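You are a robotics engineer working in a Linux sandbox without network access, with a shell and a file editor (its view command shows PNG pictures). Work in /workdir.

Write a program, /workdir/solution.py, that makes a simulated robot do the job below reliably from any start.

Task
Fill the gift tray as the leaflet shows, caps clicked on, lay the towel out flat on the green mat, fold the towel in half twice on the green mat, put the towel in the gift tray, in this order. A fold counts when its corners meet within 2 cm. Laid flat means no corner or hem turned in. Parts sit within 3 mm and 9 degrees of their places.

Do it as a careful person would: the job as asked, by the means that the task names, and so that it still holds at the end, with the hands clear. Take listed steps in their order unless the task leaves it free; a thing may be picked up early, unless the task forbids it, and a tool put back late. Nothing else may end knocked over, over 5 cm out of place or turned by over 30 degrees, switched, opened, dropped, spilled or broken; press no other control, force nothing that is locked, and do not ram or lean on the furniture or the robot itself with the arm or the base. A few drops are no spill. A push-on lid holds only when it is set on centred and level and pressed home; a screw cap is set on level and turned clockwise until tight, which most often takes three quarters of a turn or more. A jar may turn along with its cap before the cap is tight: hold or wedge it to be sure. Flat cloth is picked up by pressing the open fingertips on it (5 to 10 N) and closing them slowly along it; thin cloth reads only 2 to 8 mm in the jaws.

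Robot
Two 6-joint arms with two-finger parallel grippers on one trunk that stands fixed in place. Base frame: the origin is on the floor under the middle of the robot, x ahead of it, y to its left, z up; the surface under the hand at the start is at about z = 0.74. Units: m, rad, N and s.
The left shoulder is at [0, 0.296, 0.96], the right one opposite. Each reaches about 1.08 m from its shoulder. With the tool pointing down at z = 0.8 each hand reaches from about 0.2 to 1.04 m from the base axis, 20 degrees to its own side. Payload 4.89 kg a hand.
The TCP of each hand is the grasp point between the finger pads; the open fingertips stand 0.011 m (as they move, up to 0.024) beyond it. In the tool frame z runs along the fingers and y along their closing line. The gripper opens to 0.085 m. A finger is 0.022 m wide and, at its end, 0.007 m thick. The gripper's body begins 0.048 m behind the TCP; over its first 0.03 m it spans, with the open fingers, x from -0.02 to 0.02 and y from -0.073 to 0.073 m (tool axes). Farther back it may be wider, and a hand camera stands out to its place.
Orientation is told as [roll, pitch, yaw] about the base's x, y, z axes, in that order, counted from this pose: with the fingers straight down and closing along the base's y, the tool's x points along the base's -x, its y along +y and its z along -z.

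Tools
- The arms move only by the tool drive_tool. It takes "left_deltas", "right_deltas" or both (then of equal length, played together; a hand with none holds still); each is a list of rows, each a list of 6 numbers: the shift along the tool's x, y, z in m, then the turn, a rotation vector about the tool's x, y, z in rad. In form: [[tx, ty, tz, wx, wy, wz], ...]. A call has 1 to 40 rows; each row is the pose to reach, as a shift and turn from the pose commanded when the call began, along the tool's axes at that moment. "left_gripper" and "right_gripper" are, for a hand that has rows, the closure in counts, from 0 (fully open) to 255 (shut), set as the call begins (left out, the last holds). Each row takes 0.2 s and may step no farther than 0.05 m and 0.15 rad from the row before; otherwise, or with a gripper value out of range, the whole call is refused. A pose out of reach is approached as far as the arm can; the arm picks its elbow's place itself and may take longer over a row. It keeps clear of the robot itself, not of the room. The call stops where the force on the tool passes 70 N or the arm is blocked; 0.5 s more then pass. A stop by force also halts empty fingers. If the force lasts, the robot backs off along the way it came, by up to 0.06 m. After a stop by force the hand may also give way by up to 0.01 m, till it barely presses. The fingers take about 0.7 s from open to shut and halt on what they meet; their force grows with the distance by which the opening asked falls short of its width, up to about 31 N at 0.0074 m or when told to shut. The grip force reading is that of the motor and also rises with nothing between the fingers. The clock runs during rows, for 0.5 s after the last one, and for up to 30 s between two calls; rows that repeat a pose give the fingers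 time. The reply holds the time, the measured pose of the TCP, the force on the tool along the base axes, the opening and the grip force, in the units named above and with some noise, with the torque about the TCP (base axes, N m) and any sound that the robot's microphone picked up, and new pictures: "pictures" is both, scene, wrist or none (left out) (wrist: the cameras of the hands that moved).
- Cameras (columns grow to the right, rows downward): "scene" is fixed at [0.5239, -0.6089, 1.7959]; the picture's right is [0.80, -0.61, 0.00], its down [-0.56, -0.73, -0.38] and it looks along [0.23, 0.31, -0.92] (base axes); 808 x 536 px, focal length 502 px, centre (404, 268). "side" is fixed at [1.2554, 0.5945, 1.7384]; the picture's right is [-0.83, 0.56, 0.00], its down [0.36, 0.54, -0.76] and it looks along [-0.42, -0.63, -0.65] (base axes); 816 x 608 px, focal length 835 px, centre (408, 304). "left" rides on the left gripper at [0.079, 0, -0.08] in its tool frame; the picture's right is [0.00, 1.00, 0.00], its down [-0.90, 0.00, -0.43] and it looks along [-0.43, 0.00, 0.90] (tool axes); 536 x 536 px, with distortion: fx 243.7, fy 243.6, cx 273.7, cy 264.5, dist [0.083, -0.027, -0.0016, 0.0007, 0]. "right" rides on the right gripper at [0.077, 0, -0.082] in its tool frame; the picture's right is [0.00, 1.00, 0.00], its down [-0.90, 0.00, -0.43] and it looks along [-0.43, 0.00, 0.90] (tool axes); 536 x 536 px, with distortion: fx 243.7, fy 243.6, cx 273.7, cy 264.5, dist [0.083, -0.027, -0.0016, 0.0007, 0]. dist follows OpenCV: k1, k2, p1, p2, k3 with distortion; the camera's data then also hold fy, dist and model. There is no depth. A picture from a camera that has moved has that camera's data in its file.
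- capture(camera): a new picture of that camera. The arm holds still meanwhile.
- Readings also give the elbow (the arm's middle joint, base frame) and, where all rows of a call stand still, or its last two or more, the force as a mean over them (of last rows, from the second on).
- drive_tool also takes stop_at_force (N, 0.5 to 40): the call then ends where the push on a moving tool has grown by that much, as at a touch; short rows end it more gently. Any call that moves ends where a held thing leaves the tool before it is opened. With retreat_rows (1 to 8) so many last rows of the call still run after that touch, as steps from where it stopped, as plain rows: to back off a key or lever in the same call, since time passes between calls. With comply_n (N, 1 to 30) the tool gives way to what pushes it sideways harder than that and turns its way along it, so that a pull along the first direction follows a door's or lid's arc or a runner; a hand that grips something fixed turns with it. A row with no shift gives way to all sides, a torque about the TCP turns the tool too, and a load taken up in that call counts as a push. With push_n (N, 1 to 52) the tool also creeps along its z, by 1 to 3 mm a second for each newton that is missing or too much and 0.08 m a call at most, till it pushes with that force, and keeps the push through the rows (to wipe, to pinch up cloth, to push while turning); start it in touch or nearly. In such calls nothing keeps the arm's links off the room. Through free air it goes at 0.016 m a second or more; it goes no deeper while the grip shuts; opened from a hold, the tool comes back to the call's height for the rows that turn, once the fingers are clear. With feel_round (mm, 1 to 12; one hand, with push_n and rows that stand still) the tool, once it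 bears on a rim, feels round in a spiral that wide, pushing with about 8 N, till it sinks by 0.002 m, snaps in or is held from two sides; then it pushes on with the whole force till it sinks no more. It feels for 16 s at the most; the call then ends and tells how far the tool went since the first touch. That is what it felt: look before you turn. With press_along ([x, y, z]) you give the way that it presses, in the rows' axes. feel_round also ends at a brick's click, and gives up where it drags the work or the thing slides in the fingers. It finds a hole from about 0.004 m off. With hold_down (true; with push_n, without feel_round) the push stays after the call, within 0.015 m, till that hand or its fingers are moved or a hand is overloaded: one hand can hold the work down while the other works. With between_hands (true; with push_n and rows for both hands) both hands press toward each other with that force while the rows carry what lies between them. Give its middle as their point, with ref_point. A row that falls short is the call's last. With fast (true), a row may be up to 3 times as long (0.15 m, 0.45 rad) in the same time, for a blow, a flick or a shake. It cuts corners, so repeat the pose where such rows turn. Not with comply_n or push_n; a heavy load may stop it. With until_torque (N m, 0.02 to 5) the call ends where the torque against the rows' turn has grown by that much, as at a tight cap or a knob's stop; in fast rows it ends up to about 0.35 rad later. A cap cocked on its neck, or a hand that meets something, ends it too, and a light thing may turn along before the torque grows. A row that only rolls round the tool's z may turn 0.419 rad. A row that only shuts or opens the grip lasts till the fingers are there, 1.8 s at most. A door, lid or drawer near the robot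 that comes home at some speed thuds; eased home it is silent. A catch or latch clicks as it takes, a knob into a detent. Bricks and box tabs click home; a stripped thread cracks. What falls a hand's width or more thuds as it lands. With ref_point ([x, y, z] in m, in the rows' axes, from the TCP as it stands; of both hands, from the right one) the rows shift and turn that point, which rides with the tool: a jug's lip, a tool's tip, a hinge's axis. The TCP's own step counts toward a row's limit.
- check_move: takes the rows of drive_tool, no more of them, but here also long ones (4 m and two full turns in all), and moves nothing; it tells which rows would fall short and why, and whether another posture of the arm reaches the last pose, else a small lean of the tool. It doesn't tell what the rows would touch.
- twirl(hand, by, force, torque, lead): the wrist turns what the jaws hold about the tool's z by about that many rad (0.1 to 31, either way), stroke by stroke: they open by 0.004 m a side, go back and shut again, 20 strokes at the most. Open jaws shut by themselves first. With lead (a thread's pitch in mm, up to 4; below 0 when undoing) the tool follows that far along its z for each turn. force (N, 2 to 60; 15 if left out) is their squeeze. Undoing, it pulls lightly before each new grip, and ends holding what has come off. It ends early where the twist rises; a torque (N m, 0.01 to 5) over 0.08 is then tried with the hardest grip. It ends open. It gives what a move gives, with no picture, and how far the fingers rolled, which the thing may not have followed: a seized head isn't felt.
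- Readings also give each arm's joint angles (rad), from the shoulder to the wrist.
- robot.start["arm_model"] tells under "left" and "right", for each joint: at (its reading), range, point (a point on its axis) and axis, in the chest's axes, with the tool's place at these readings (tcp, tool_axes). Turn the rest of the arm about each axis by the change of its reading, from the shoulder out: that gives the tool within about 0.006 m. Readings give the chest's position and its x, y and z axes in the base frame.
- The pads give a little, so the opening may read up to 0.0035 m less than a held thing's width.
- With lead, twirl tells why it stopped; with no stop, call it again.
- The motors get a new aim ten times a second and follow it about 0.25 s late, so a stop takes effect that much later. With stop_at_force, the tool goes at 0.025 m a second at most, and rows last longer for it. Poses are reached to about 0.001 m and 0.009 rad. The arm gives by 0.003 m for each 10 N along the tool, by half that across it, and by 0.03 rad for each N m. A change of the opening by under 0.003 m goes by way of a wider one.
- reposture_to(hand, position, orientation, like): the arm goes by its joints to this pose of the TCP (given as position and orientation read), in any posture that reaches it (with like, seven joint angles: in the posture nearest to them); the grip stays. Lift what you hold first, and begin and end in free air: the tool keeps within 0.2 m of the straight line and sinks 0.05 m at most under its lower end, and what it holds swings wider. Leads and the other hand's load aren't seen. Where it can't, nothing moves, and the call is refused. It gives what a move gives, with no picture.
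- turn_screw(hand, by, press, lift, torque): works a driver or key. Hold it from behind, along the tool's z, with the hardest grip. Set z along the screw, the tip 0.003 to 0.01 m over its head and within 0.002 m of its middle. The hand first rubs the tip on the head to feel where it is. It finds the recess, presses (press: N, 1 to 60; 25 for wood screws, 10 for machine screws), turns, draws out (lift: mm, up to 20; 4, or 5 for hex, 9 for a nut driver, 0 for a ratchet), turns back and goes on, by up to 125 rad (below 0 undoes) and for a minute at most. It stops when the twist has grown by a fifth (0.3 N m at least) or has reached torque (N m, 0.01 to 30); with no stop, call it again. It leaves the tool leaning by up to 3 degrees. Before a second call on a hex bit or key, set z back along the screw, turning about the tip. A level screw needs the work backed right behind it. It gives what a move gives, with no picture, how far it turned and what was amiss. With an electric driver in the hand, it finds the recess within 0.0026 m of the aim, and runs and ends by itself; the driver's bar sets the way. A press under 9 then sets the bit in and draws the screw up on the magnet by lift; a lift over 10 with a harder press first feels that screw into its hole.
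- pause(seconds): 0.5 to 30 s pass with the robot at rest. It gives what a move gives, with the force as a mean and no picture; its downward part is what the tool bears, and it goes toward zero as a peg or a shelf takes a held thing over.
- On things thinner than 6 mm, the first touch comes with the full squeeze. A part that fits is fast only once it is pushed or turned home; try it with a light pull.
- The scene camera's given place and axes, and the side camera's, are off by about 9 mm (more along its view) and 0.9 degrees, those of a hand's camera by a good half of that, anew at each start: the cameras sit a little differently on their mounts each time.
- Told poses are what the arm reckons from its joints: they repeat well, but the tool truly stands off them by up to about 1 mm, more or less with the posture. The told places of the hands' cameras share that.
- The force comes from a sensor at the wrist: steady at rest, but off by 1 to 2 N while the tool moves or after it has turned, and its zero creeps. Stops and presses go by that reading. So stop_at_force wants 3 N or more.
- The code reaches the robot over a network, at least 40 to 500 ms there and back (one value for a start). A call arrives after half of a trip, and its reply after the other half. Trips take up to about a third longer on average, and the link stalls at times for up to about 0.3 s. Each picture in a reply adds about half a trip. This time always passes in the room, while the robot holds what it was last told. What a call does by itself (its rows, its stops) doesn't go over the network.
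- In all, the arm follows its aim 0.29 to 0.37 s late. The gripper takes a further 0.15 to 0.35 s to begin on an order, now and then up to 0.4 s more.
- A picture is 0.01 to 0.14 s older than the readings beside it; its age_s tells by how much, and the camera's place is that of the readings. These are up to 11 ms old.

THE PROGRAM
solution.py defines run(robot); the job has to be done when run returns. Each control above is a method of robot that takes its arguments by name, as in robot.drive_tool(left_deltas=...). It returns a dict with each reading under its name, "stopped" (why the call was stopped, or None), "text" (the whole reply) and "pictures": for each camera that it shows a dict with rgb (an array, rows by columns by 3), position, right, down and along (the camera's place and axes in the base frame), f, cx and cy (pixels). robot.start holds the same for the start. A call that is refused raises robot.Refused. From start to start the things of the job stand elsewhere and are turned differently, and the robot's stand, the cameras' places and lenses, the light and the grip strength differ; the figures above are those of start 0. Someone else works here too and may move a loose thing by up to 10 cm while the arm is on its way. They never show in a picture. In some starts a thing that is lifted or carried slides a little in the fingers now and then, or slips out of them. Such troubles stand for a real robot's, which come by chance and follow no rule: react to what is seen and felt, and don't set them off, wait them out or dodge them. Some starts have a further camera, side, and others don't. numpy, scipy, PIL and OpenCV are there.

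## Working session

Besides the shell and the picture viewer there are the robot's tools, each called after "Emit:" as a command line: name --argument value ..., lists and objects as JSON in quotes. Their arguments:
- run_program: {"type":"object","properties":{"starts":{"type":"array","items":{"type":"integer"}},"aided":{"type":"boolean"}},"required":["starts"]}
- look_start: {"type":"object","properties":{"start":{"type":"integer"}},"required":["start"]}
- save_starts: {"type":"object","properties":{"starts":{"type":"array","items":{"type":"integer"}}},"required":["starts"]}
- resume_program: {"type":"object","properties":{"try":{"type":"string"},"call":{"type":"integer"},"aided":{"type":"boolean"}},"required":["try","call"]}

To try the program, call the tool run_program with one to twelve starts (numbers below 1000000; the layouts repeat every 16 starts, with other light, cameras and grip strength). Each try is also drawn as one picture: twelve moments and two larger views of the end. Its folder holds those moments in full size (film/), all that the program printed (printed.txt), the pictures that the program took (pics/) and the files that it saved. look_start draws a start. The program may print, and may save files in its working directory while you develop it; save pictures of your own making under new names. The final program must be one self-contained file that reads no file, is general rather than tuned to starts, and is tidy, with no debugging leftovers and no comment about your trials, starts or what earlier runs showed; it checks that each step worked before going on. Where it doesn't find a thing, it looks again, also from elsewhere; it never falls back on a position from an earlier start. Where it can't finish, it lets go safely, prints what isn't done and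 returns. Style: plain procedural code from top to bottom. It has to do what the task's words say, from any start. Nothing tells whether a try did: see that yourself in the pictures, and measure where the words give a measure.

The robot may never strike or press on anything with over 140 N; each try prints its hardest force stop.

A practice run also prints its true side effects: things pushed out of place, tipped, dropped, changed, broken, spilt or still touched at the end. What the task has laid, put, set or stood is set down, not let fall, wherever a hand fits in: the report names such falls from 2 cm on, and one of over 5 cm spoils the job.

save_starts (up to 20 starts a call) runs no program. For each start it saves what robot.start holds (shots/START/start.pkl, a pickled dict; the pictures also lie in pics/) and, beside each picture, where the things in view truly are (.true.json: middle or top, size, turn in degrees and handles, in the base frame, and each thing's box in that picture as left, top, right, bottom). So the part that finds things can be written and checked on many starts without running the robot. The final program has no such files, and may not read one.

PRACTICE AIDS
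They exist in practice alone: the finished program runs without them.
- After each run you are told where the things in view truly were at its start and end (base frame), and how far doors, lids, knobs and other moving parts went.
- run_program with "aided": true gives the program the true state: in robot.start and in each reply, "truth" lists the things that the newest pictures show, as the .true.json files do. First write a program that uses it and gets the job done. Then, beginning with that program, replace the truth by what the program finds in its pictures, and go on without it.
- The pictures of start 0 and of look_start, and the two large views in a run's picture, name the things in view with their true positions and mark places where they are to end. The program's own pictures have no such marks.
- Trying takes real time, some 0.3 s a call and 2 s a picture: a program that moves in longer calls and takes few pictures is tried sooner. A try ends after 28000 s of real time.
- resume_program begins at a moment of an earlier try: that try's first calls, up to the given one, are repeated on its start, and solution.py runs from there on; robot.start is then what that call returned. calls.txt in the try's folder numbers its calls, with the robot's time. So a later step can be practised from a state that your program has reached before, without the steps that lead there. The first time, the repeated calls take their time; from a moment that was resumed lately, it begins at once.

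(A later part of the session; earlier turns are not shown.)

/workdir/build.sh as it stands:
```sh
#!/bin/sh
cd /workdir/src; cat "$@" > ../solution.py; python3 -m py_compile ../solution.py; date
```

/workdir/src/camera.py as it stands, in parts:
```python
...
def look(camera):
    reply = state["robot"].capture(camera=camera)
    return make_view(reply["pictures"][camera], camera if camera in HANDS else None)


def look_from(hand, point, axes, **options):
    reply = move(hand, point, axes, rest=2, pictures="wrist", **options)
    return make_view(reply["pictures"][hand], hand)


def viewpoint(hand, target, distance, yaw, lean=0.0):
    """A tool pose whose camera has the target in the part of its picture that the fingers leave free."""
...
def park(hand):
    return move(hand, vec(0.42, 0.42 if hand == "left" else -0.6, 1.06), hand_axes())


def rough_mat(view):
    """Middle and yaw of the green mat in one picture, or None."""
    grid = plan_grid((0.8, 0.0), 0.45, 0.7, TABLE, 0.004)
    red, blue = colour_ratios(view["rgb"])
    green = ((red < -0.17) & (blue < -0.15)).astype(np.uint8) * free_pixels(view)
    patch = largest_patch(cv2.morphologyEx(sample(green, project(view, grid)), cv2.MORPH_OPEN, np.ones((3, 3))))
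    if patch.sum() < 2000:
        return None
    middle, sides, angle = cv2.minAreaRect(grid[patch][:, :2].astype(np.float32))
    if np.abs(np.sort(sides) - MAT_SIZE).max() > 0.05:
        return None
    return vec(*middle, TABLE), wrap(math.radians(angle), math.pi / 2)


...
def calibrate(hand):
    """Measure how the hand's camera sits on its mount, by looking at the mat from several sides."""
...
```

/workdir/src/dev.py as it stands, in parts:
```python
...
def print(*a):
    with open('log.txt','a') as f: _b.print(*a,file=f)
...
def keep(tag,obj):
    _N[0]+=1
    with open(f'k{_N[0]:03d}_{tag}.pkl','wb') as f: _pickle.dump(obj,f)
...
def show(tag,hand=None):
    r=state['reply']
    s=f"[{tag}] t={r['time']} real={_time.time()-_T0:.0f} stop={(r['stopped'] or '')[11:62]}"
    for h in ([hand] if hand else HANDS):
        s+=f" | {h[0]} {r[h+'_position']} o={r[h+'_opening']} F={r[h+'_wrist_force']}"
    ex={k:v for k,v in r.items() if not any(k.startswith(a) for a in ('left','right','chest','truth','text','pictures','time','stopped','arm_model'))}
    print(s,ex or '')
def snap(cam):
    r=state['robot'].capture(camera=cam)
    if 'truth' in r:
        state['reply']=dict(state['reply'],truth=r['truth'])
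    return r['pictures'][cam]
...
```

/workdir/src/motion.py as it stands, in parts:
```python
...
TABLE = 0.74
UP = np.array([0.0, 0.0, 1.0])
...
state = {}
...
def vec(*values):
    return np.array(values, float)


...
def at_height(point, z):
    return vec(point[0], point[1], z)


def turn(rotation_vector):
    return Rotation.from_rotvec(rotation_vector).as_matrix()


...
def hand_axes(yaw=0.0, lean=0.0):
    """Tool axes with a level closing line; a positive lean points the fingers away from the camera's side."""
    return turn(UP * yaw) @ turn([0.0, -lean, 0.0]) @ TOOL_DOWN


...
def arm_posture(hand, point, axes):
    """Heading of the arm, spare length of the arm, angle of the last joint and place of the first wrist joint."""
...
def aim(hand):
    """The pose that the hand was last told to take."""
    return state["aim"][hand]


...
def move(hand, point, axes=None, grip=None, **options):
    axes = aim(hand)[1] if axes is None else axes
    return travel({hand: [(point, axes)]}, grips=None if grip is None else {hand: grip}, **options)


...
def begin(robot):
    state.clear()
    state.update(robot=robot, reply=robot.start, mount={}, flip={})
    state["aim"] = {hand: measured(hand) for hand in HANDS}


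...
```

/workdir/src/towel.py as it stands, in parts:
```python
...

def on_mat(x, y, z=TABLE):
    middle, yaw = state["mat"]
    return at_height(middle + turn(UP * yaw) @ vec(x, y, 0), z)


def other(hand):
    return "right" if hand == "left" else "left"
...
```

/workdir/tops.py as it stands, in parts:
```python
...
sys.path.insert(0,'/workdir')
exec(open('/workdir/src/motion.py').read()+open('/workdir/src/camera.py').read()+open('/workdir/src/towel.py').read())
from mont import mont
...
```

View /workdir/v/a.png

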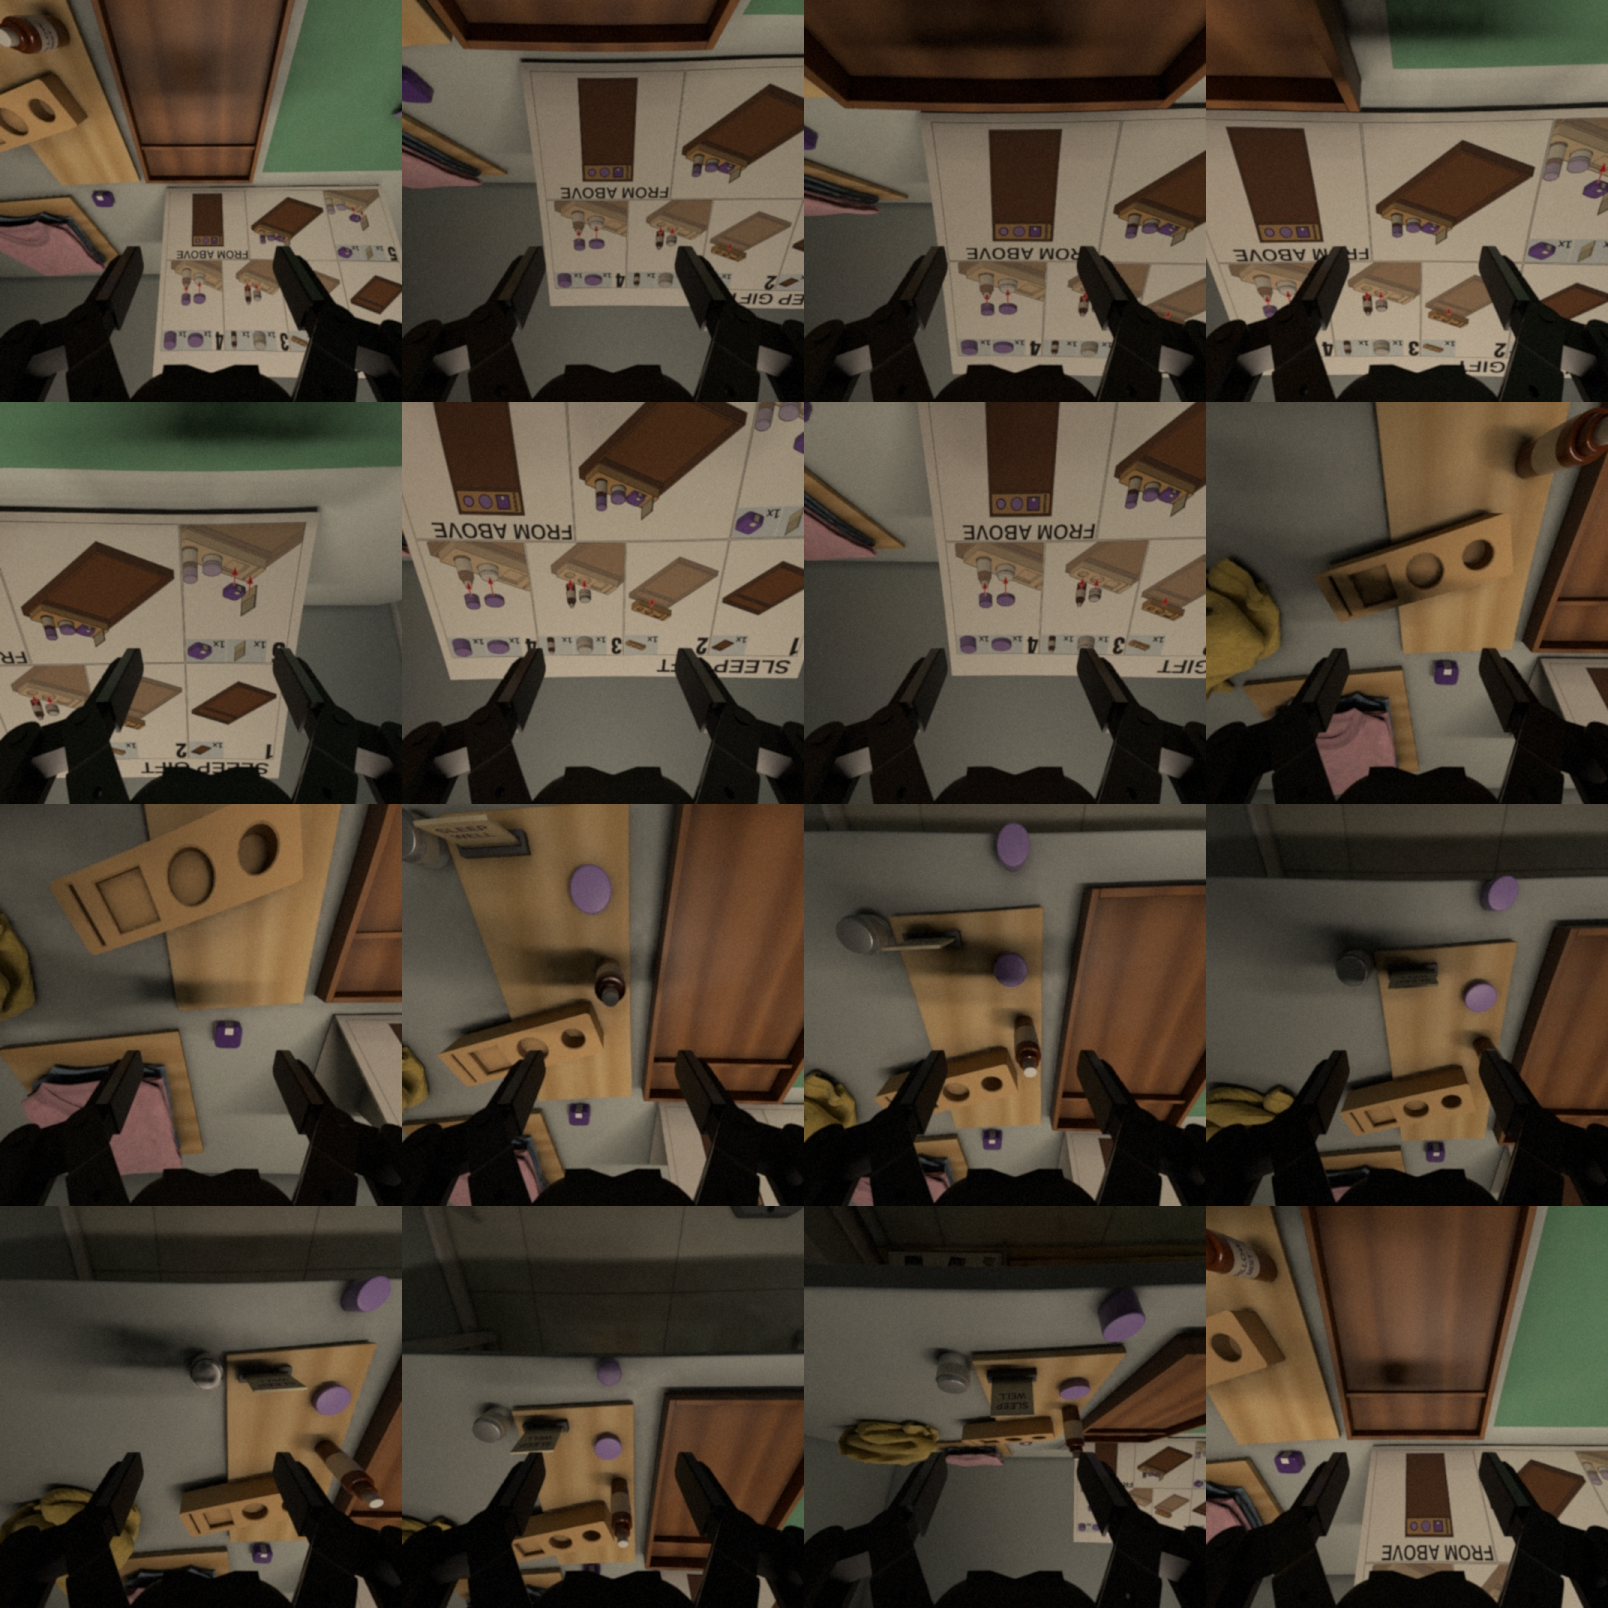

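```bash
cd /workdir && cat > src/e4.py <<'EOF'

NAMES=['cork insert','mist bottle','balm tin','gift case','gift card','mist cap','balm lid']
def all_truth():
    for t in state['reply'].get('truth') or []:
        if 'centre' in t: state.setdefault('truth',{})[t['name'],'centre']=t
    return {k[0]:v for k,v in state.get('truth',{}).items()}
def run(robot):
    begin(robot)
    park('right')
    park('left')
    sc=look('scene')
    state['mat']=rough_mat(sc)
    snap('scene'); all_truth()
    calibrate('right')
    move('right',at_height(aim('right')[0],1.06))
    views=[]
    for x,y,yaw,d in [(0.08,-0.36,0.0,0.32),(-0.1,-0.40,0.0,0.32),(-0.1,-0.56,0.5,0.3),(-0.1,-0.72,0.0,0.3),(0.0,-0.66,-0.6,0.3),(0.1,-0.74,0.0,0.3),(0.14,-0.64,-0.7,0.3),(0.1,-0.56,0.0,0.3)]:
        views.append(look_from('right',*viewpoint('right',on_mat(x,y),d,yaw))); T=all_truth()
    keep('survey',(views,state['mat'],state['mount'],T,sc))
    for name in NAMES:
        if name not in T: continue
        c=np.array(T[name]['centre'])
        out=arm_posture('right',c,hand_axes())[0]
        vs=[]
        for yaw,lean in [(0.0,0.0),(0.9,0.3),(-0.9,0.3)] if name in ('cork insert','mist cap','gift case','gift card') else [(0.5,0.2),(-0.5,0.2)]:
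            p,r=viewpoint('right',c,0.2,out+yaw,lean)
            lift=max(0,0.885-p[2])
            p,r=viewpoint('right',c,0.2+lift,out+yaw,lean)
            vs.append(look_from('right',p,r)); T=all_truth()
            if state['reply']['stopped']: show('stop')
        keep(name.split()[1],(vs,T))
    show('end')
EOF
./build.sh motion.py camera.py dev.py e4.py
```

```text
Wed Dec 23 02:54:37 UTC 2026
```

Emit:
run_program --starts '[0,1,2,3,4,5,6,7]' --aided true

```text
start 0: the program crashed; ended at 35 s after 13 calls; force stops 0; side effects: none; picture: runs/014_start0/film.png
truly, at the start (base frame, m): cork insert middle [0.847, -0.646, 0.767], turned 107.0 degrees; mist bottle middle [0.756, -0.546, 0.791], turned 159.0 degrees; balm tin middle [0.651, -0.702, 0.756], turned 46.0 degrees; gift case middle [1.01, -0.596, 0.749], turned -92.0 degrees; gift card middle [0.654, -0.639, 0.777], turned -176.0 degrees; mist cap middle [0.584, -0.561, 0.751], turned -78.0 degrees; balm lid middle [0.684, -0.562, 0.757], turned 59.0 degrees; towel middle [0.761, -0.026, 0.76], its own corners [[0.688, -0.082, 0.77], [0.635, -0.018, 0.743], [0.684, -0.01, 0.757], [0.85, -0.112, 0.75]], 28% lying open; green mat top [0.775, -0.04, 0.74], turned 90.0 degrees; gift tray top [0.753, -0.395, 0.746], turned -90.0 degrees; gift tray middle [0.785, -0.395, 0.752], turned -90.0 degrees; gift board middle [0.799, -0.595, 0.75], turned -176.0 degrees
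truly, at the end (base frame, m): cork insert middle [0.847, -0.646, 0.767], turned 107.0 degrees; mist bottle middle [0.756, -0.546, 0.791], turned 159.0 degrees; balm tin middle [0.651, -0.702, 0.756], turned 46.0 degrees; gift case middle [1.01, -0.596, 0.749], turned -92.0 degrees; gift card middle [0.654, -0.639, 0.777], turned -176.0 degrees; mist cap middle [0.584, -0.561, 0.751], turned -78.0 degrees; balm lid middle [0.684, -0.562, 0.757], turned 59.0 degrees; towel middle [0.761, -0.026, 0.76], its own corners [[0.688, -0.082, 0.77], [0.635, -0.018, 0.743], [0.684, -0.01, 0.757], [0.85, -0.112, 0.75]], 28% lying open; green mat top [0.775, -0.04, 0.74], turned 90.0 degrees; gift tray top [0.753, -0.395, 0.746], turned -90.0 degrees; gift tray middle [0.785, -0.395, 0.752], turned -90.0 degrees; gift leaflet middle [1.079, -0.253, 0.873], turned -90.0 degrees
Traceback (most recent call last):
  File "solution.py", line 491, in run
    views.append(look_from('right',*viewpoint('right',on_mat(x,y),d,yaw))); T=all_truth()
                                                      ^^^^^^
NameError: name 'on_mat' is not defined

start 1: the program crashed; ended at 35 s after 13 calls; force stops 0; side effects: none; picture: runs/014_start1/film.png
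truly, at the start (base frame, m): cork insert middle [0.854, -0.766, 0.764], turned 122.0 degrees; mist bottle middle [0.686, -0.744, 0.78], turned -60.0 degrees; balm tin middle [0.899, -0.581, 0.767], turned 97.0 degrees; gift case middle [0.995, -0.568, 0.749], turned -15.0 degrees; gift card middle [0.637, -0.685, 0.777], turned -180.0 degrees; mist cap middle [0.591, -0.591, 0.751], turned -101.0 degrees; balm lid middle [0.83, -0.616, 0.757], turned -142.0 degrees; towel middle [0.741, -0.078, 0.76], its own corners [[0.652, -0.103, 0.772], [0.629, -0.022, 0.743], [0.679, -0.021, 0.751], [0.788, -0.197, 0.755]], 28% lying open; green mat top [0.775, -0.09, 0.74], turned 90.0 degrees; gift tray top [0.753, -0.445, 0.746], turned -90.0 degrees
truly, at the end (base frame, m): cork insert middle [0.854, -0.766, 0.764], turned 122.0 degrees; mist bottle middle [0.686, -0.744, 0.78], turned -60.0 degrees; balm tin middle [0.899, -0.581, 0.767], turned 97.0 degrees; gift case middle [0.995, -0.568, 0.749], turned -15.0 degrees; gift card middle [0.637, -0.685, 0.777], turned -180.0 degrees; mist cap middle [0.591, -0.591, 0.751], turned -101.0 degrees; balm lid middle [0.83, -0.616, 0.757], turned -142.0 degrees; towel middle [0.741, -0.078, 0.76], its own corners [[0.652, -0.103, 0.772], [0.629, -0.022, 0.743], [0.679, -0.021, 0.751], [0.788, -0.197, 0.755]], 28% lying open; green mat top [0.775, -0.09, 0.74], turned 90.0 degrees; gift tray top [0.753, -0.445, 0.746], turned -90.0 degrees; gift tray middle [0.785, -0.445, 0.752], turned -90.0 degrees; gift leaflet middle [1.07, -0.32, 0.873], turned -90.0 degrees
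Traceback (most recent call last):
  File "solution.py", line 491, in run
    views.append(look_from('right',*viewpoint('right',on_mat(x,y),d,yaw))); T=all_truth()
                                                      ^^^^^^
NameError: name 'on_mat' is not defined

start 2: the program crashed; ended at 31 s after 13 calls; force stops 0; side effects: none; picture: runs/014_start2/film.png
truly, at the start (base frame, m): cork insert middle [0.85, -0.686, 0.767], turned -180.0 degrees; mist bottle middle [0.678, -0.644, 0.791], turned -76.0 degrees; balm tin middle [0.79, -0.623, 0.767], turned 26.0 degrees; gift case middle [0.97, -0.621, 0.755], turned 176.0 degrees; gift card middle [0.637, -0.685, 0.777], turned -180.0 degrees; mist cap middle [0.613, -0.74, 0.751], turned 151.0 degrees; balm lid middle [0.728, -0.783, 0.746], turned 163.0 degrees; towel middle [0.742, -0.054, 0.761], its own corners [[0.653, -0.069, 0.771], [0.639, 0.015, 0.743], [0.703, 0.036, 0.782], [0.768, -0.171, 0.752]], 26% lying open; green mat top [0.775, -0.09, 0.74], turned 90.0 degrees; gift tray top [0.753, -0.445, 0.746], turned -90.0 degrees; gift board middle [0.785, -0.65, 0.75], turned -180.0 degrees
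truly, at the end (base frame, m): cork insert middle [0.85, -0.686, 0.767], turned -180.0 degrees; mist bottle middle [0.678, -0.644, 0.791], turned -76.0 degrees; balm tin middle [0.79, -0.623, 0.767], turned 26.0 degrees; gift case middle [0.97, -0.621, 0.755], turned 176.0 degrees; gift card middle [0.637, -0.685, 0.777], turned -180.0 degrees; mist cap middle [0.613, -0.74, 0.751], turned 151.0 degrees; balm lid middle [0.728, -0.783, 0.746], turned 163.0 degrees; towel middle [0.742, -0.054, 0.761], its own corners [[0.653, -0.069, 0.771], [0.639, 0.015, 0.743], [0.703, 0.036, 0.782], [0.768, -0.171, 0.752]], 26% lying open; green mat top [0.775, -0.09, 0.74], turned 90.0 degrees; gift tray top [0.753, -0.445, 0.746], turned -90.0 degrees; gift tray middle [0.785, -0.445, 0.752], turned -90.0 degrees; gift leaflet middle [1.087, -0.347, 0.873], turned -88.0 degrees
Traceback (most recent call last):
  File "solution.py", line 491, in run
    views.append(look_from('right',*viewpoint('right',on_mat(x,y),d,yaw))); T=all_truth()
                                                      ^^^^^^
NameError: name 'on_mat' is not defined

start 3: the program crashed; ended at 35 s after 13 calls; force stops 0; side effects: none; picture: runs/014_start3/film.png
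truly, at the start (base frame, m): cork insert middle [0.807, -0.712, 0.767], turned -178.0 degrees; mist bottle middle [0.599, -0.689, 0.78], turned -178.0 degrees; balm tin middle [0.794, -0.605, 0.767], turned -1.0 degrees; gift case middle [0.953, -0.647, 0.76], turned 152.0 degrees; gift card middle [0.637, -0.685, 0.777], turned -180.0 degrees; mist cap middle [0.631, -0.764, 0.751], turned 67.0 degrees; balm lid middle [0.771, -0.827, 0.746], turned -163.0 degrees; towel middle [0.765, -0.078, 0.76], its own corners [[0.669, -0.087, 0.769], [0.657, -0.01, 0.743], [0.71, -0.02, 0.754], [0.807, -0.193, 0.744]], 28% lying open; gift tray top [0.753, -0.445, 0.746], turned -90.0 degrees
truly, at the end (base frame, m): cork insert middle [0.807, -0.712, 0.767], turned -178.0 degrees; mist bottle middle [0.599, -0.689, 0.78], turned -178.0 degrees; balm tin middle [0.794, -0.605, 0.767], turned -1.0 degrees; gift case middle [0.953, -0.647, 0.76], turned 152.0 degrees; gift card middle [0.637, -0.685, 0.777], turned -180.0 degrees; mist cap middle [0.631, -0.764, 0.751], turned 67.0 degrees; balm lid middle [0.771, -0.827, 0.746], turned -163.0 degrees; towel middle [0.765, -0.078, 0.76], its own corners [[0.669, -0.087, 0.769], [0.657, -0.01, 0.743], [0.71, -0.02, 0.754], [0.807, -0.193, 0.744]], 28% lying open; gift tray top [0.753, -0.445, 0.746], turned -90.0 degrees; gift tray middle [0.785, -0.445, 0.752], turned -90.0 degrees; gift leaflet middle [1.089, -0.376, 0.873], turned -92.0 degrees
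Traceback (most recent call last):
  File "solution.py", line 491, in run
    views.append(look_from('right',*viewpoint('right',on_mat(x,y),d,yaw))); T=all_truth()
                                                      ^^^^^^
NameError: name 'on_mat' is not defined

start 4: the program crashed; ended at 34 s after 13 calls; force stops 0; side effects: none; picture: runs/014_start4/film.png
truly, at the start (base frame, m): cork insert middle [0.773, -0.73, 0.756], turned -167.0 degrees; mist bottle middle [1.022, -0.528, 0.78], turned 139.0 degrees; balm tin middle [1.025, -0.635, 0.756], turned 166.0 degrees; gift case middle [0.95, -0.643, 0.76], turned 103.0 degrees; gift card middle [0.687, -0.635, 0.777], turned -180.0 degrees; mist cap middle [0.633, -0.587, 0.753], turned -98.0 degrees; balm lid middle [0.82, -0.616, 0.757], turned 121.0 degrees; towel middle [0.832, 0.036, 0.761], its own corners [[0.734, -0.079, 0.744], [0.711, 0.072, 0.743], [0.769, 0.104, 0.781], [0.9, -0.063, 0.743]], 29% lying open; green mat top [0.825, -0.04, 0.74], turned 90.0 degrees; gift tray top [0.803, -0.395, 0.746], turned -90.0 degrees
truly, at the end (base frame, m): cork insert middle [0.773, -0.73, 0.756], turned -167.0 degrees; mist bottle middle [1.022, -0.528, 0.78], turned 139.0 degrees; balm tin middle [1.025, -0.635, 0.756], turned 166.0 degrees; gift case middle [0.95, -0.643, 0.76], turned 103.0 degrees; gift card middle [0.687, -0.635, 0.777], turned -180.0 degrees; mist cap middle [0.633, -0.587, 0.753], turned -98.0 degrees; balm lid middle [0.82, -0.616, 0.757], turned 121.0 degrees; towel middle [0.832, 0.036, 0.761], its own corners [[0.734, -0.079, 0.744], [0.711, 0.072, 0.743], [0.769, 0.104, 0.781], [0.9, -0.063, 0.743]], 29% lying open; green mat top [0.825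, -0.04, 0.74], turned 90.0 degrees; gift tray top [0.803, -0.395, 0.746], turned -90.0 degrees; gift tray middle [0.835, -0.395, 0.752], turned -90.0 degrees; gift leaflet middle [1.136, -0.277, 0.873], turned -93.0 degrees
Traceback (most recent call last):
  File "solution.py", line 491, in run
    views.append(look_from('right',*viewpoint('right',on_mat(x,y),d,yaw))); T=all_truth()
                                                      ^^^^^^
NameError: name 'on_mat' is not defined

start 5: the program crashed; ended at 32 s after 13 calls; force stops 0; side effects: none; picture: runs/014_start5/film.png
truly, at the start (base frame, m): cork insert middle [0.9, -0.686, 0.767], turned -180.0 degrees; mist bottle middle [0.725, -0.69, 0.791], turned -33.0 degrees; balm tin middle [0.855, -0.754, 0.756], turned 28.0 degrees; gift case middle [1.038, -0.652, 0.749], turned 125.0 degrees; gift card middle [0.687, -0.685, 0.777], turned -180.0 degrees; mist cap middle [0.772, -0.621, 0.762], turned -159.0 degrees; balm lid middle [0.833, -0.587, 0.757], turned 171.0 degrees; towel middle [0.845, -0.15, 0.761], its own corners [[0.759, -0.184, 0.771], [0.726, -0.11, 0.743], [0.779, -0.092, 0.772], [0.89, -0.255, 0.751]], 27% lying open; green mat top [0.825, -0.09, 0.74], turned 90.0 degrees; gift tray top [0.803, -0.445, 0.746], turned -90.0 degrees
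truly, at the end (base frame, m): cork insert middle [0.9, -0.686, 0.767], turned -180.0 degrees; mist bottle middle [0.725, -0.69, 0.791], turned -33.0 degrees; balm tin middle [0.855, -0.754, 0.756], turned 28.0 degrees; gift case middle [1.038, -0.652, 0.749], turned 125.0 degrees; gift card middle [0.687, -0.685, 0.777], turned -180.0 degrees; mist cap middle [0.772, -0.621, 0.762], turned -159.0 degrees; balm lid middle [0.833, -0.587, 0.757], turned 171.0 degrees; towel middle [0.845, -0.15, 0.761], its own corners [[0.759, -0.184, 0.771], [0.726, -0.11, 0.743], [0.779, -0.092, 0.772], [0.89, -0.255, 0.751]], 27% lying open; green mat top [0.825, -0.09, 0.74], turned 90.0 degrees; gift tray top [0.803, -0.445, 0.746], turned -90.0 degrees; gift tray middle [0.835, -0.445, 0.752], turned -90.0 degrees; gift leaflet middle [1.127, -0.381, 0.873], turned -88.0 degrees
Traceback (most recent call last):
  File "solution.py", line 491, in run
    views.append(look_from('right',*viewpoint('right',on_mat(x,y),d,yaw))); T=all_truth()
                                                      ^^^^^^
NameError: name 'on_mat' is not defined

start 6: the program crashed; ended at 31 s after 13 calls; force stops 0; side effects: none; picture: runs/014_start6/film.png
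truly, at the start (base frame, m): cork insert middle [0.85, -0.686, 0.767], turned -180.0 degrees; mist bottle middle [0.716, -0.767, 0.78], turned -76.0 degrees; balm tin middle [0.895, -0.754, 0.756], turned 126.0 degrees; gift case middle [0.643, -0.621, 0.76], turned -21.0 degrees; gift card middle [0.637, -0.685, 0.777], turned -180.0 degrees; mist cap middle [0.992, -0.598, 0.751], turned 141.0 degrees; balm lid middle [0.686, -0.719, 0.757], turned 84.0 degrees; towel middle [0.752, -0.051, 0.761], its own corners [[0.66, -0.083, 0.77], [0.633, -0.006, 0.743], [0.69, 0.033, 0.766], [0.804, -0.162, 0.752]], 27% lying open; gift tray top [0.753, -0.445, 0.746], turned -90.0 degrees
truly, at the end (base frame, m): cork insert middle [0.85, -0.686, 0.767], turned -180.0 degrees; mist bottle middle [0.716, -0.767, 0.78], turned -76.0 degrees; balm tin middle [0.895, -0.754, 0.756], turned 126.0 degrees; gift case middle [0.643, -0.621, 0.76], turned -21.0 degrees; gift card middle [0.637, -0.685, 0.777], turned -180.0 degrees; mist cap middle [0.992, -0.598, 0.751], turned 141.0 degrees; balm lid middle [0.686, -0.719, 0.757], turned 84.0 degrees; towel middle [0.752, -0.051, 0.761], its own corners [[0.66, -0.083, 0.77], [0.633, -0.006, 0.743], [0.69, 0.033, 0.766], [0.804, -0.162, 0.752]], 27% lying open; green mat top [0.775, -0.09, 0.74], turned 90.0 degrees; gift tray top [0.753, -0.445, 0.746], turned -90.0 degrees; gift tray middle [0.785, -0.445, 0.752], turned -90.0 degrees; gift leaflet middle [1.086, -0.272, 0.873], turned -91.0 degrees
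Traceback (most recent call last):
  File "solution.py", line 491, in run
    views.append(look_from('right',*viewpoint('right',on_mat(x,y),d,yaw))); T=all_truth()
                                                      ^^^^^^
NameError: name 'on_mat' is not defined

start 7: the program crashed; ended at 32 s after 13 calls; force stops 0; side effects: none; picture: runs/014_start7/film.png
truly, at the start (base frame, m): cork insert middle [0.895, -0.677, 0.767], turned -1.0 degrees; mist bottle middle [0.594, -0.63, 0.78], turned -131.0 degrees; balm tin middle [0.59, -0.694, 0.756], turned -3.0 degrees; gift case middle [0.827, -0.753, 0.749], turned -89.0 degrees; gift card middle [0.637, -0.685, 0.777], turned -180.0 degrees; mist cap middle [0.924, -0.588, 0.762], turned -155.0 degrees; balm lid middle [0.754, -0.78, 0.746], turned 58.0 degrees; towel middle [0.804, -0.105, 0.76], its own corners [[0.706, -0.102, 0.77], [0.714, -0.018, 0.743], [0.761, -0.036, 0.752], [0.811, -0.228, 0.75]], 27% lying open; green mat top [0.775, -0.09, 0.74], turned 90.0 degrees; gift tray top [0.753, -0.445, 0.746], turned -90.0 degrees
truly, at the end (base frame, m): cork insert middle [0.895, -0.677, 0.767], turned -1.0 degrees; mist bottle middle [0.594, -0.63, 0.78], turned -131.0 degrees; balm tin middle [0.59, -0.694, 0.756], turned -3.0 degrees; gift case middle [0.827, -0.753, 0.749], turned -89.0 degrees; gift card middle [0.637, -0.685, 0.777], turned -180.0 degrees; mist cap middle [0.924, -0.588, 0.762], turned -155.0 degrees; balm lid middle [0.754, -0.78, 0.746], turned 58.0 degrees; towel middle [0.804, -0.105, 0.76], its own corners [[0.706, -0.102, 0.77], [0.714, -0.018, 0.743], [0.761, -0.036, 0.752], [0.811, -0.228, 0.75]], 27% lying open; green mat top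 [0.775, -0.09, 0.74], turned 90.0 degrees; gift tray top [0.753, -0.445, 0.746], turned -90.0 degrees; gift tray middle [0.785, -0.445, 0.752], turned -90.0 degrees; gift leaflet middle [1.079, -0.369, 0.873], turned -88.0 degrees
Traceback (most recent call last):
  File "solution.py", line 491, in run
    views.append(look_from('right',*viewpoint('right',on_mat(x,y),d,yaw))); T=all_truth()
                                                      ^^^^^^
NameError: name 'on_mat' is not defined
```

Emit:
run_program --starts '[24,25,26,27,28,29,30,31]' --aided true

```text
start 24: the program crashed; ended at 31 s after 13 calls; force stops 0; side effects: none; picture: runs/015_start24/film.png
truly, at the start (base frame, m): cork insert middle [0.884, -0.691, 0.767], turned 16.0 degrees; mist bottle middle [0.676, -0.675, 0.791], turned -57.0 degrees; balm tin middle [0.75, -0.76, 0.756], turned 64.0 degrees; gift case middle [1.002, -0.601, 0.749], turned 20.0 degrees; gift card middle [0.637, -0.685, 0.777], turned -180.0 degrees; mist cap middle [0.657, -0.581, 0.762], turned 98.0 degrees; balm lid middle [0.735, -0.655, 0.757], turned 29.0 degrees; towel middle [0.779, -0.147, 0.76], its own corners [[0.7, -0.186, 0.771], [0.658, -0.115, 0.743], [0.708, -0.106, 0.753], [0.841, -0.253, 0.752]], 26% lying open; green mat top [0.775, -0.09, 0.74], turned 90.0 degrees; gift tray top [0.753, -0.445, 0.746], turned -90.0 degrees
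truly, at the end (base frame, m): cork insert middle [0.884, -0.691, 0.767], turned 16.0 degrees; mist bottle middle [0.676, -0.675, 0.791], turned -57.0 degrees; balm tin middle [0.75, -0.76, 0.756], turned 64.0 degrees; gift case middle [1.002, -0.601, 0.749], turned 20.0 degrees; gift card middle [0.637, -0.685, 0.777], turned -180.0 degrees; mist cap middle [0.657, -0.581, 0.762], turned 98.0 degrees; balm lid middle [0.735, -0.655, 0.757], turned 29.0 degrees; towel middle [0.779, -0.147, 0.76], its own corners [[0.7, -0.186, 0.771], [0.658, -0.115, 0.743], [0.708, -0.106, 0.753], [0.841, -0.253, 0.752]], 26% lying open; green mat top [0.775, -0.09, 0.74], turned 90.0 degrees; gift tray top [0.753, -0.445, 0.746], turned -90.0 degrees; gift tray middle [0.785, -0.445, 0.752], turned -90.0 degrees; gift leaflet middle [1.071, -0.322, 0.873], turned -89.0 degrees
Traceback (most recent call last):
  File "solution.py", line 491, in run
    views.append(look_from('right',*viewpoint('right',on_mat(x,y),d,yaw))); T=all_truth()
                                                      ^^^^^^
NameError: name 'on_mat' is not defined

start 25: the program crashed; ended at 32 s after 13 calls; force stops 0; side effects: none; picture: runs/015_start25/film.png
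truly, at the start (base frame, m): cork insert middle [0.856, -0.736, 0.762], turned -150.0 degrees; mist bottle middle [0.671, -0.598, 0.791], turned -3.0 degrees; balm tin middle [0.617, -0.568, 0.767], turned 59.0 degrees; gift case middle [0.987, -0.568, 0.749], turned 160.0 degrees; gift card middle [0.637, -0.635, 0.777], turned -180.0 degrees; mist cap middle [0.59, -0.638, 0.753], turned -82.0 degrees; balm lid middle [0.702, -0.754, 0.746], turned 153.0 degrees; towel middle [0.815, -0.017, 0.76], its own corners [[0.709, -0.053, 0.757], [0.699, 0.033, 0.743], [0.747, 0.031, 0.752], [0.891, -0.101, 0.746]], 26% lying open; green mat top [0.775, -0.04, 0.74], turned 90.0 degrees; gift tray top [0.753, -0.395, 0.746], turned -90.0 degrees; gift tray middle [0.785, -0.395, 0.752], turned -90.0 degrees; gift board middle [0.785, -0.6, 0.75], turned -180.0 degrees
truly, at the end (base frame, m): cork insert middle [0.856, -0.736, 0.762], turned -150.0 degrees; mist bottle middle [0.671, -0.598, 0.791], turned -3.0 degrees; balm tin middle [0.617, -0.568, 0.767], turned 59.0 degrees; gift case middle [0.987, -0.568, 0.749], turned 160.0 degrees; gift card middle [0.637, -0.635, 0.777], turned -180.0 degrees; mist cap middle [0.59, -0.638, 0.753], turned -82.0 degrees; balm lid middle [0.702, -0.754, 0.746], turned 153.0 degrees; towel middle [0.815, -0.017, 0.76], its own corners [[0.709, -0.053, 0.757], [0.699, 0.033, 0.743], [0.747, 0.031, 0.752], [0.891, -0.101, 0.746]], 26% lying open; green mat top [0.775, -0.04, 0.74], turned 90.0 degrees; gift tray top [0.753, -0.395, 0.746], turned -90.0 degrees; gift tray middle [0.785, -0.395, 0.752], turned -90.0 degrees; gift leaflet middle [1.082, -0.249, 0.873], turned -90.0 degrees
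Traceback (most recent call last):
  File "solution.py", line 491, in run
    views.append(look_from('right',*viewpoint('right',on_mat(x,y),d,yaw))); T=all_truth()
                                                      ^^^^^^
NameError: name 'on_mat' is not defined

start 26: the program crashed; ended at 32 s after 13 calls; force stops 0; side effects: none; picture: runs/015_start26/film.png
truly, at the start (base frame, m): cork insert middle [1.028, -0.635, 0.764], turned 72.0 degrees; mist bottle middle [0.796, -0.668, 0.791], turned 2.0 degrees; balm tin middle [0.875, -0.735, 0.756], turned 180.0 degrees; gift case middle [0.913, -0.553, 0.76], turned 47.0 degrees; gift card middle [0.69, -0.642, 0.777], turned -177.0 degrees; mist cap middle [0.727, -0.725, 0.751], turned -121.0 degrees; balm lid middle [0.748, -0.575, 0.757], turned -92.0 degrees; towel middle [0.851, 0.026, 0.759], its own corners [[0.759, 0.039, 0.769], [0.76, 0.113, 0.743], [0.807, 0.098, 0.753], [0.85, -0.099, 0.75]], 27% lying open; green mat top [0.825, -0.04, 0.74], turned 90.0 degrees; gift tray top [0.803, -0.395, 0.746], turned -90.0 degrees
truly, at the end (base frame, m): cork insert middle [1.028, -0.635, 0.764], turned 72.0 degrees; mist bottle middle [0.796, -0.668, 0.791], turned 2.0 degrees; balm tin middle [0.875, -0.735, 0.756], turned 180.0 degrees; gift case middle [0.913, -0.553, 0.76], turned 47.0 degrees; gift card middle [0.69, -0.642, 0.777], turned -177.0 degrees; mist cap middle [0.727, -0.725, 0.751], turned -121.0 degrees; balm lid middle [0.748, -0.575, 0.757], turned -92.0 degrees; towel middle [0.851, 0.026, 0.759], its own corners [[0.759, 0.039, 0.769], [0.76, 0.113, 0.743], [0.807, 0.098, 0.753], [0.85, -0.099, 0.75]], 27% lying open; green mat top [0.825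, -0.04, 0.74], turned 90.0 degrees; gift tray top [0.803, -0.395, 0.746], turned -90.0 degrees; gift tray middle [0.835, -0.395, 0.752], turned -90.0 degrees; gift leaflet middle [1.134, -0.308, 0.873], turned -92.0 degrees
Traceback (most recent call last):
  File "solution.py", line 491, in run
    views.append(look_from('right',*viewpoint('right',on_mat(x,y),d,yaw))); T=all_truth()
                                                      ^^^^^^
NameError: name 'on_mat' is not defined

start 27: the program crashed; ended at 31 s after 13 calls; force stops 0; side effects: none; picture: runs/015_start27/film.png
truly, at the start (base frame, m): cork insert middle [0.909, -0.732, 0.763], turned -82.0 degrees; mist bottle middle [0.769, -0.582, 0.791], turned -145.0 degrees; balm tin middle [0.812, -0.735, 0.756], turned 88.0 degrees; gift case middle [0.916, -0.545, 0.76], turned -49.0 degrees; gift card middle [0.712, -0.65, 0.777], turned -175.0 degrees; mist cap middle [1.043, -0.599, 0.756], turned -27.0 degrees; balm lid middle [0.7, -0.59, 0.757], turned -97.0 degrees; towel middle [0.808, -0.038, 0.761], its own corners [[0.73, -0.099, 0.773], [0.678, -0.036, 0.743], [0.732, -0.021, 0.754], [0.894, -0.12, 0.743]], 29% lying open; green mat top [0.825, -0.04, 0.74], turned 90.0 degrees; gift tray top [0.803, -0.395, 0.746], turned -90.0 degrees
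truly, at the end (base frame, m): cork insert middle [0.909, -0.732, 0.763], turned -82.0 degrees; mist bottle middle [0.769, -0.582, 0.791], turned -145.0 degrees; balm tin middle [0.812, -0.735, 0.756], turned 88.0 degrees; gift case middle [0.916, -0.545, 0.76], turned -49.0 degrees; gift card middle [0.712, -0.65, 0.777], turned -175.0 degrees; mist cap middle [1.043, -0.599, 0.756], turned -27.0 degrees; balm lid middle [0.7, -0.59, 0.757], turned -97.0 degrees; towel middle [0.808, -0.038, 0.761], its own corners [[0.73, -0.099, 0.773], [0.678, -0.036, 0.743], [0.732, -0.021, 0.754], [0.894, -0.12, 0.743]], 29% lying open; green mat top [0.825, -0.04, 0.74], turned 90.0 degrees; gift tray top [0.803, -0.395, 0.746], turned -90.0 degrees; gift tray middle [0.835, -0.395, 0.752], turned -90.0 degrees; gift leaflet middle [1.135, -0.282, 0.873], turned -93.0 degrees
Traceback (most recent call last):
  File "solution.py", line 491, in run
    views.append(look_from('right',*viewpoint('right',on_mat(x,y),d,yaw))); T=all_truth()
                                                      ^^^^^^
NameError: name 'on_mat' is not defined

start 28: the program crashed; ended at 35 s after 13 calls; force stops 0; side effects: none; picture: runs/015_start28/film.png
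truly, at the start (base frame, m): cork insert middle [0.897, -0.692, 0.767], turned 168.0 degrees; mist bottle middle [0.953, -0.593, 0.791], turned -60.0 degrees; balm tin middle [0.841, -0.773, 0.756], turned -22.0 degrees; gift case middle [0.779, -0.779, 0.749], turned -108.0 degrees; gift card middle [0.637, -0.685, 0.777], turned -180.0 degrees; mist cap middle [0.583, -0.65, 0.751], turned 123.0 degrees; balm lid middle [0.736, -0.646, 0.757], turned 133.0 degrees; towel middle [0.731, -0.05, 0.76], its own corners [[0.658, -0.105, 0.77], [0.605, -0.041, 0.743], [0.653, -0.031, 0.754], [0.817, -0.142, 0.752]], 28% lying open; green mat top [0.775, -0.09, 0.74], turned 90.0 degrees; gift tray top [0.753, -0.445, 0.746], turned -90.0 degrees; gift tray middle [0.785, -0.445, 0.752], turned -90.0 degrees; gift board middle [0.785, -0.65, 0.75], turned -180.0 degrees
truly, at the end (base frame, m): cork insert middle [0.897, -0.692, 0.767], turned 168.0 degrees; mist bottle middle [0.953, -0.593, 0.791], turned -60.0 degrees; balm tin middle [0.841, -0.773, 0.756], turned -22.0 degrees; gift case middle [0.779, -0.779, 0.749], turned -108.0 degrees; gift card middle [0.637, -0.685, 0.777], turned -180.0 degrees; mist cap middle [0.583, -0.65, 0.751], turned 123.0 degrees; balm lid middle [0.736, -0.646, 0.757], turned 133.0 degrees; towel middle [0.731, -0.05, 0.76], its own corners [[0.658, -0.105, 0.77], [0.605, -0.041, 0.743], [0.653, -0.031, 0.754], [0.817, -0.142, 0.752]], 28% lying open; green mat top [0.775, -0.09, 0.74], turned 90.0 degrees; gift tray top [0.753, -0.445, 0.746], turned -90.0 degrees; gift tray middle [0.785, -0.445, 0.752], turned -90.0 degrees; gift leaflet middle [1.084, -0.305, 0.873], turned -89.0 degrees
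Traceback (most recent call last):
  File "solution.py", line 491, in run
    views.append(look_from('right',*viewpoint('right',on_mat(x,y),d,yaw))); T=all_truth()
                                                      ^^^^^^
NameError: name 'on_mat' is not defined

start 29: the program crashed; ended at 33 s after 13 calls; force stops 0; side effects: none; picture: runs/015_start29/film.png
truly, at the start (base frame, m): cork insert middle [0.942, -0.686, 0.767], turned 3.0 degrees; mist bottle middle [0.752, -0.677, 0.791], turned -134.0 degrees; balm tin middle [0.804, -0.752, 0.756], turned 9.0 degrees; gift case middle [0.694, -0.602, 0.76], turned -19.0 degrees; gift card middle [0.62, -0.683, 0.777], turned 178.0 degrees; mist cap middle [0.648, -0.77, 0.751], turned -24.0 degrees; balm lid middle [0.781, -0.605, 0.757], turned 81.0 degrees; towel middle [0.787, -0.021, 0.761], its own corners [[0.695, -0.04, 0.772], [0.674, 0.039, 0.743], [0.737, 0.04, 0.749], [0.83, -0.132, 0.749]], 27% lying open; green mat top [0.775, -0.09, 0.74], turned 90.0 degrees; gift tray top [0.753, -0.445, 0.746], turned -90.0 degrees
truly, at the end (base frame, m): cork insert middle [0.942, -0.686, 0.767], turned 3.0 degrees; mist bottle middle [0.752, -0.677, 0.791], turned -134.0 degrees; balm tin middle [0.804, -0.752, 0.756], turned 9.0 degrees; gift case middle [0.694, -0.602, 0.76], turned -19.0 degrees; gift card middle [0.62, -0.683, 0.777], turned 178.0 degrees; mist cap middle [0.648, -0.77, 0.751], turned -24.0 degrees; balm lid middle [0.781, -0.605, 0.757], turned 81.0 degrees; towel middle [0.787, -0.021, 0.761], its own corners [[0.695, -0.04, 0.772], [0.674, 0.039, 0.743], [0.737, 0.04, 0.749], [0.83, -0.132, 0.749]], 27% lying open; green mat top [0.775,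 -0.09, 0.74], turned 90.0 degrees; gift tray top [0.753, -0.445, 0.746], turned -90.0 degrees; gift tray middle [0.785, -0.445, 0.752], turned -90.0 degrees; gift leaflet middle [1.082, -0.261, 0.873], turned -91.0 degrees
Traceback (most recent call last):
  File "solution.py", line 491, in run
    views.append(look_from('right',*viewpoint('right',on_mat(x,y),d,yaw))); T=all_truth()
                                                      ^^^^^^
NameError: name 'on_mat' is not defined

start 30: the program crashed; ended at 32 s after 13 calls; force stops 0; side effects: none; picture: runs/015_start30/film.png
truly, at the start (base frame, m): cork insert middle [0.824, -0.72, 0.767], turned 36.0 degrees; mist bottle middle [0.662, -0.747, 0.78], turned -76.0 degrees; balm tin middle [1.003, -0.718, 0.767], turned 43.0 degrees; gift case middle [0.885, -0.604, 0.76], turned -33.0 degrees; gift card middle [0.687, -0.685, 0.777], turned -180.0 degrees; mist cap middle [0.749, -0.588, 0.762], turned -127.0 degrees; balm lid middle [0.64, -0.607, 0.746], turned -93.0 degrees; towel middle [0.786, -0.083, 0.761], its own corners [[0.685, -0.064, 0.763], [0.703, 0.014, 0.743], [0.753, -0.01, 0.753], [0.781, -0.212, 0.748]], 27% lying open; green mat top [0.825, -0.09, 0.74], turned 90.0 degrees; gift tray top [0.803, -0.445, 0.746], turned -90.0 degrees; gift tray middle [0.835, -0.445, 0.752], turned -90.0 degrees
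truly, at the end (base frame, m): cork insert middle [0.824, -0.72, 0.767], turned 36.0 degrees; mist bottle middle [0.662, -0.747, 0.78], turned -76.0 degrees; balm tin middle [1.003, -0.718, 0.767], turned 43.0 degrees; gift case middle [0.885, -0.604, 0.76], turned -33.0 degrees; gift card middle [0.687, -0.685, 0.777], turned -180.0 degrees; mist cap middle [0.749, -0.588, 0.762], turned -127.0 degrees; balm lid middle [0.64, -0.607, 0.746], turned -93.0 degrees; towel middle [0.786, -0.083, 0.761], its own corners [[0.685, -0.064, 0.763], [0.703, 0.014, 0.743], [0.753, -0.01, 0.753], [0.781, -0.212, 0.748]], 27% lying open; green mat top [0.825, -0.09, 0.74], turned 90.0 degrees; gift tray top [0.803, -0.445, 0.746], turned -90.0 degrees; gift tray middle [0.835, -0.445, 0.752], turned -90.0 degrees; gift leaflet middle [1.135, -0.336, 0.873], turned -88.0 degrees
Traceback (most recent call last):
  File "solution.py", line 491, in run
    views.append(look_from('right',*viewpoint('right',on_mat(x,y),d,yaw))); T=all_truth()
                                                      ^^^^^^
NameError: name 'on_mat' is not defined

start 31: the program crashed; ended at 33 s after 13 calls; force stops 0; side effects: none; picture: runs/015_start31/film.png
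truly, at the start (base frame, m): cork insert middle [0.853, -0.739, 0.766], turned 128.0 degrees; mist bottle middle [0.719, -0.77, 0.78], turned 57.0 degrees; balm tin middle [0.594, -0.75, 0.756], turned -97.0 degrees; gift case middle [0.794, -0.595, 0.76], turned -93.0 degrees; gift card middle [0.637, -0.685, 0.777], turned -180.0 degrees; mist cap middle [0.583, -0.609, 0.753], turned 101.0 degrees; balm lid middle [0.732, -0.622, 0.757], turned -115.0 degrees; towel middle [0.818, -0.09, 0.759], its own corners [[0.726, -0.09, 0.772], [0.72, -0.01, 0.743], [0.774, -0.032, 0.757], [0.823, -0.211, 0.754]], 28% lying open; green mat top [0.775, -0.09, 0.74], turned 90.0 degrees; gift tray top [0.753, -0.445, 0.746], turned -90.0 degrees
truly, at the end (base frame, m): cork insert middle [0.853, -0.739, 0.766], turned 128.0 degrees; mist bottle middle [0.719, -0.77, 0.78], turned 57.0 degrees; balm tin middle [0.594, -0.75, 0.756], turned -97.0 degrees; gift case middle [0.794, -0.595, 0.76], turned -93.0 degrees; gift card middle [0.637, -0.685, 0.777], turned -180.0 degrees; mist cap middle [0.583, -0.609, 0.753], turned 101.0 degrees; balm lid middle [0.732, -0.622, 0.757], turned -115.0 degrees; towel middle [0.818, -0.09, 0.759], its own corners [[0.726, -0.09, 0.772], [0.72, -0.01, 0.743], [0.774, -0.032, 0.757], [0.823, -0.211, 0.754]], 28% lying open; green mat top [0.775, -0.09, 0.74], turned 90.0 degrees; gift tray top [0.753, -0.445, 0.746], turned -90.0 degrees; gift tray middle [0.785, -0.445, 0.752], turned -90.0 degrees; gift leaflet middle [1.07, -0.32, 0.873], turned -90.0 degrees
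Traceback (most recent call last):
  File "solution.py", line 491, in run
    views.append(look_from('right',*viewpoint('right',on_mat(x,y),d,yaw))); T=all_truth()
                                                      ^^^^^^
NameError: name 'on_mat' is not defined
```

```bash
cd /workdir && cat > lint.py <<'EOF'
import ast,sys,builtins,symtable
src=open('solution.py').read()
top=symtable.symtable(src,'solution.py','exec')
defined={s.get_name() for s in top.get_symbols() if s.is_assigned() or s.is_imported() or s.is_namespace()}|set(dir(builtins))
used=set()
def walk(t):
    for s in t.get_symbols():
        if s.is_referenced() and (s.is_global() or t is top):
            used.add(s.get_name())
            if s.get_name() not in defined: print('UNDEFINED',s.get_name(),'in',t.get_name())
    for c in t.get_children(): walk(c)
walk(top)
if '-u' in sys.argv: print('unused:',sorted(defined-set(dir(builtins))-used))
names=[n.name for n in ast.parse(src).body if isinstance(n,ast.FunctionDef)]
for n in set(names):
    if names.count(n)>1: print('TWICE',n)
EOF
cat build.sh; echo 'python lint.py' >> build.sh
python - <<'EOF'
import re
t=open('/workdir/src/towel.py').read()
blk='''def on_mat(x, y, z=TABLE):
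    middle, yaw = state["mat"]
    return at_height(middle + turn(UP * yaw) @ vec(x, y, 0), z)


'''
assert blk in t
open('/workdir/src/towel.py','w').write(t.replace(blk,''))
c=open('/workdir/src/camera.py').read()
c=c.replace('def rough_mat(view):',blk+'def rough_mat(view):')
open('/workdir/src/camera.py','w').write(c)
EOF
./build.sh motion.py camera.py dev.py e4.py
```

```text
#!/bin/sh
cd /workdir/src; cat "$@" > ../solution.py; python3 -m py_compile ../solution.py; date
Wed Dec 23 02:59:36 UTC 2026
python3.13: can't open file '/workdir/src/lint.py': [Errno 2] No such file or directory
```

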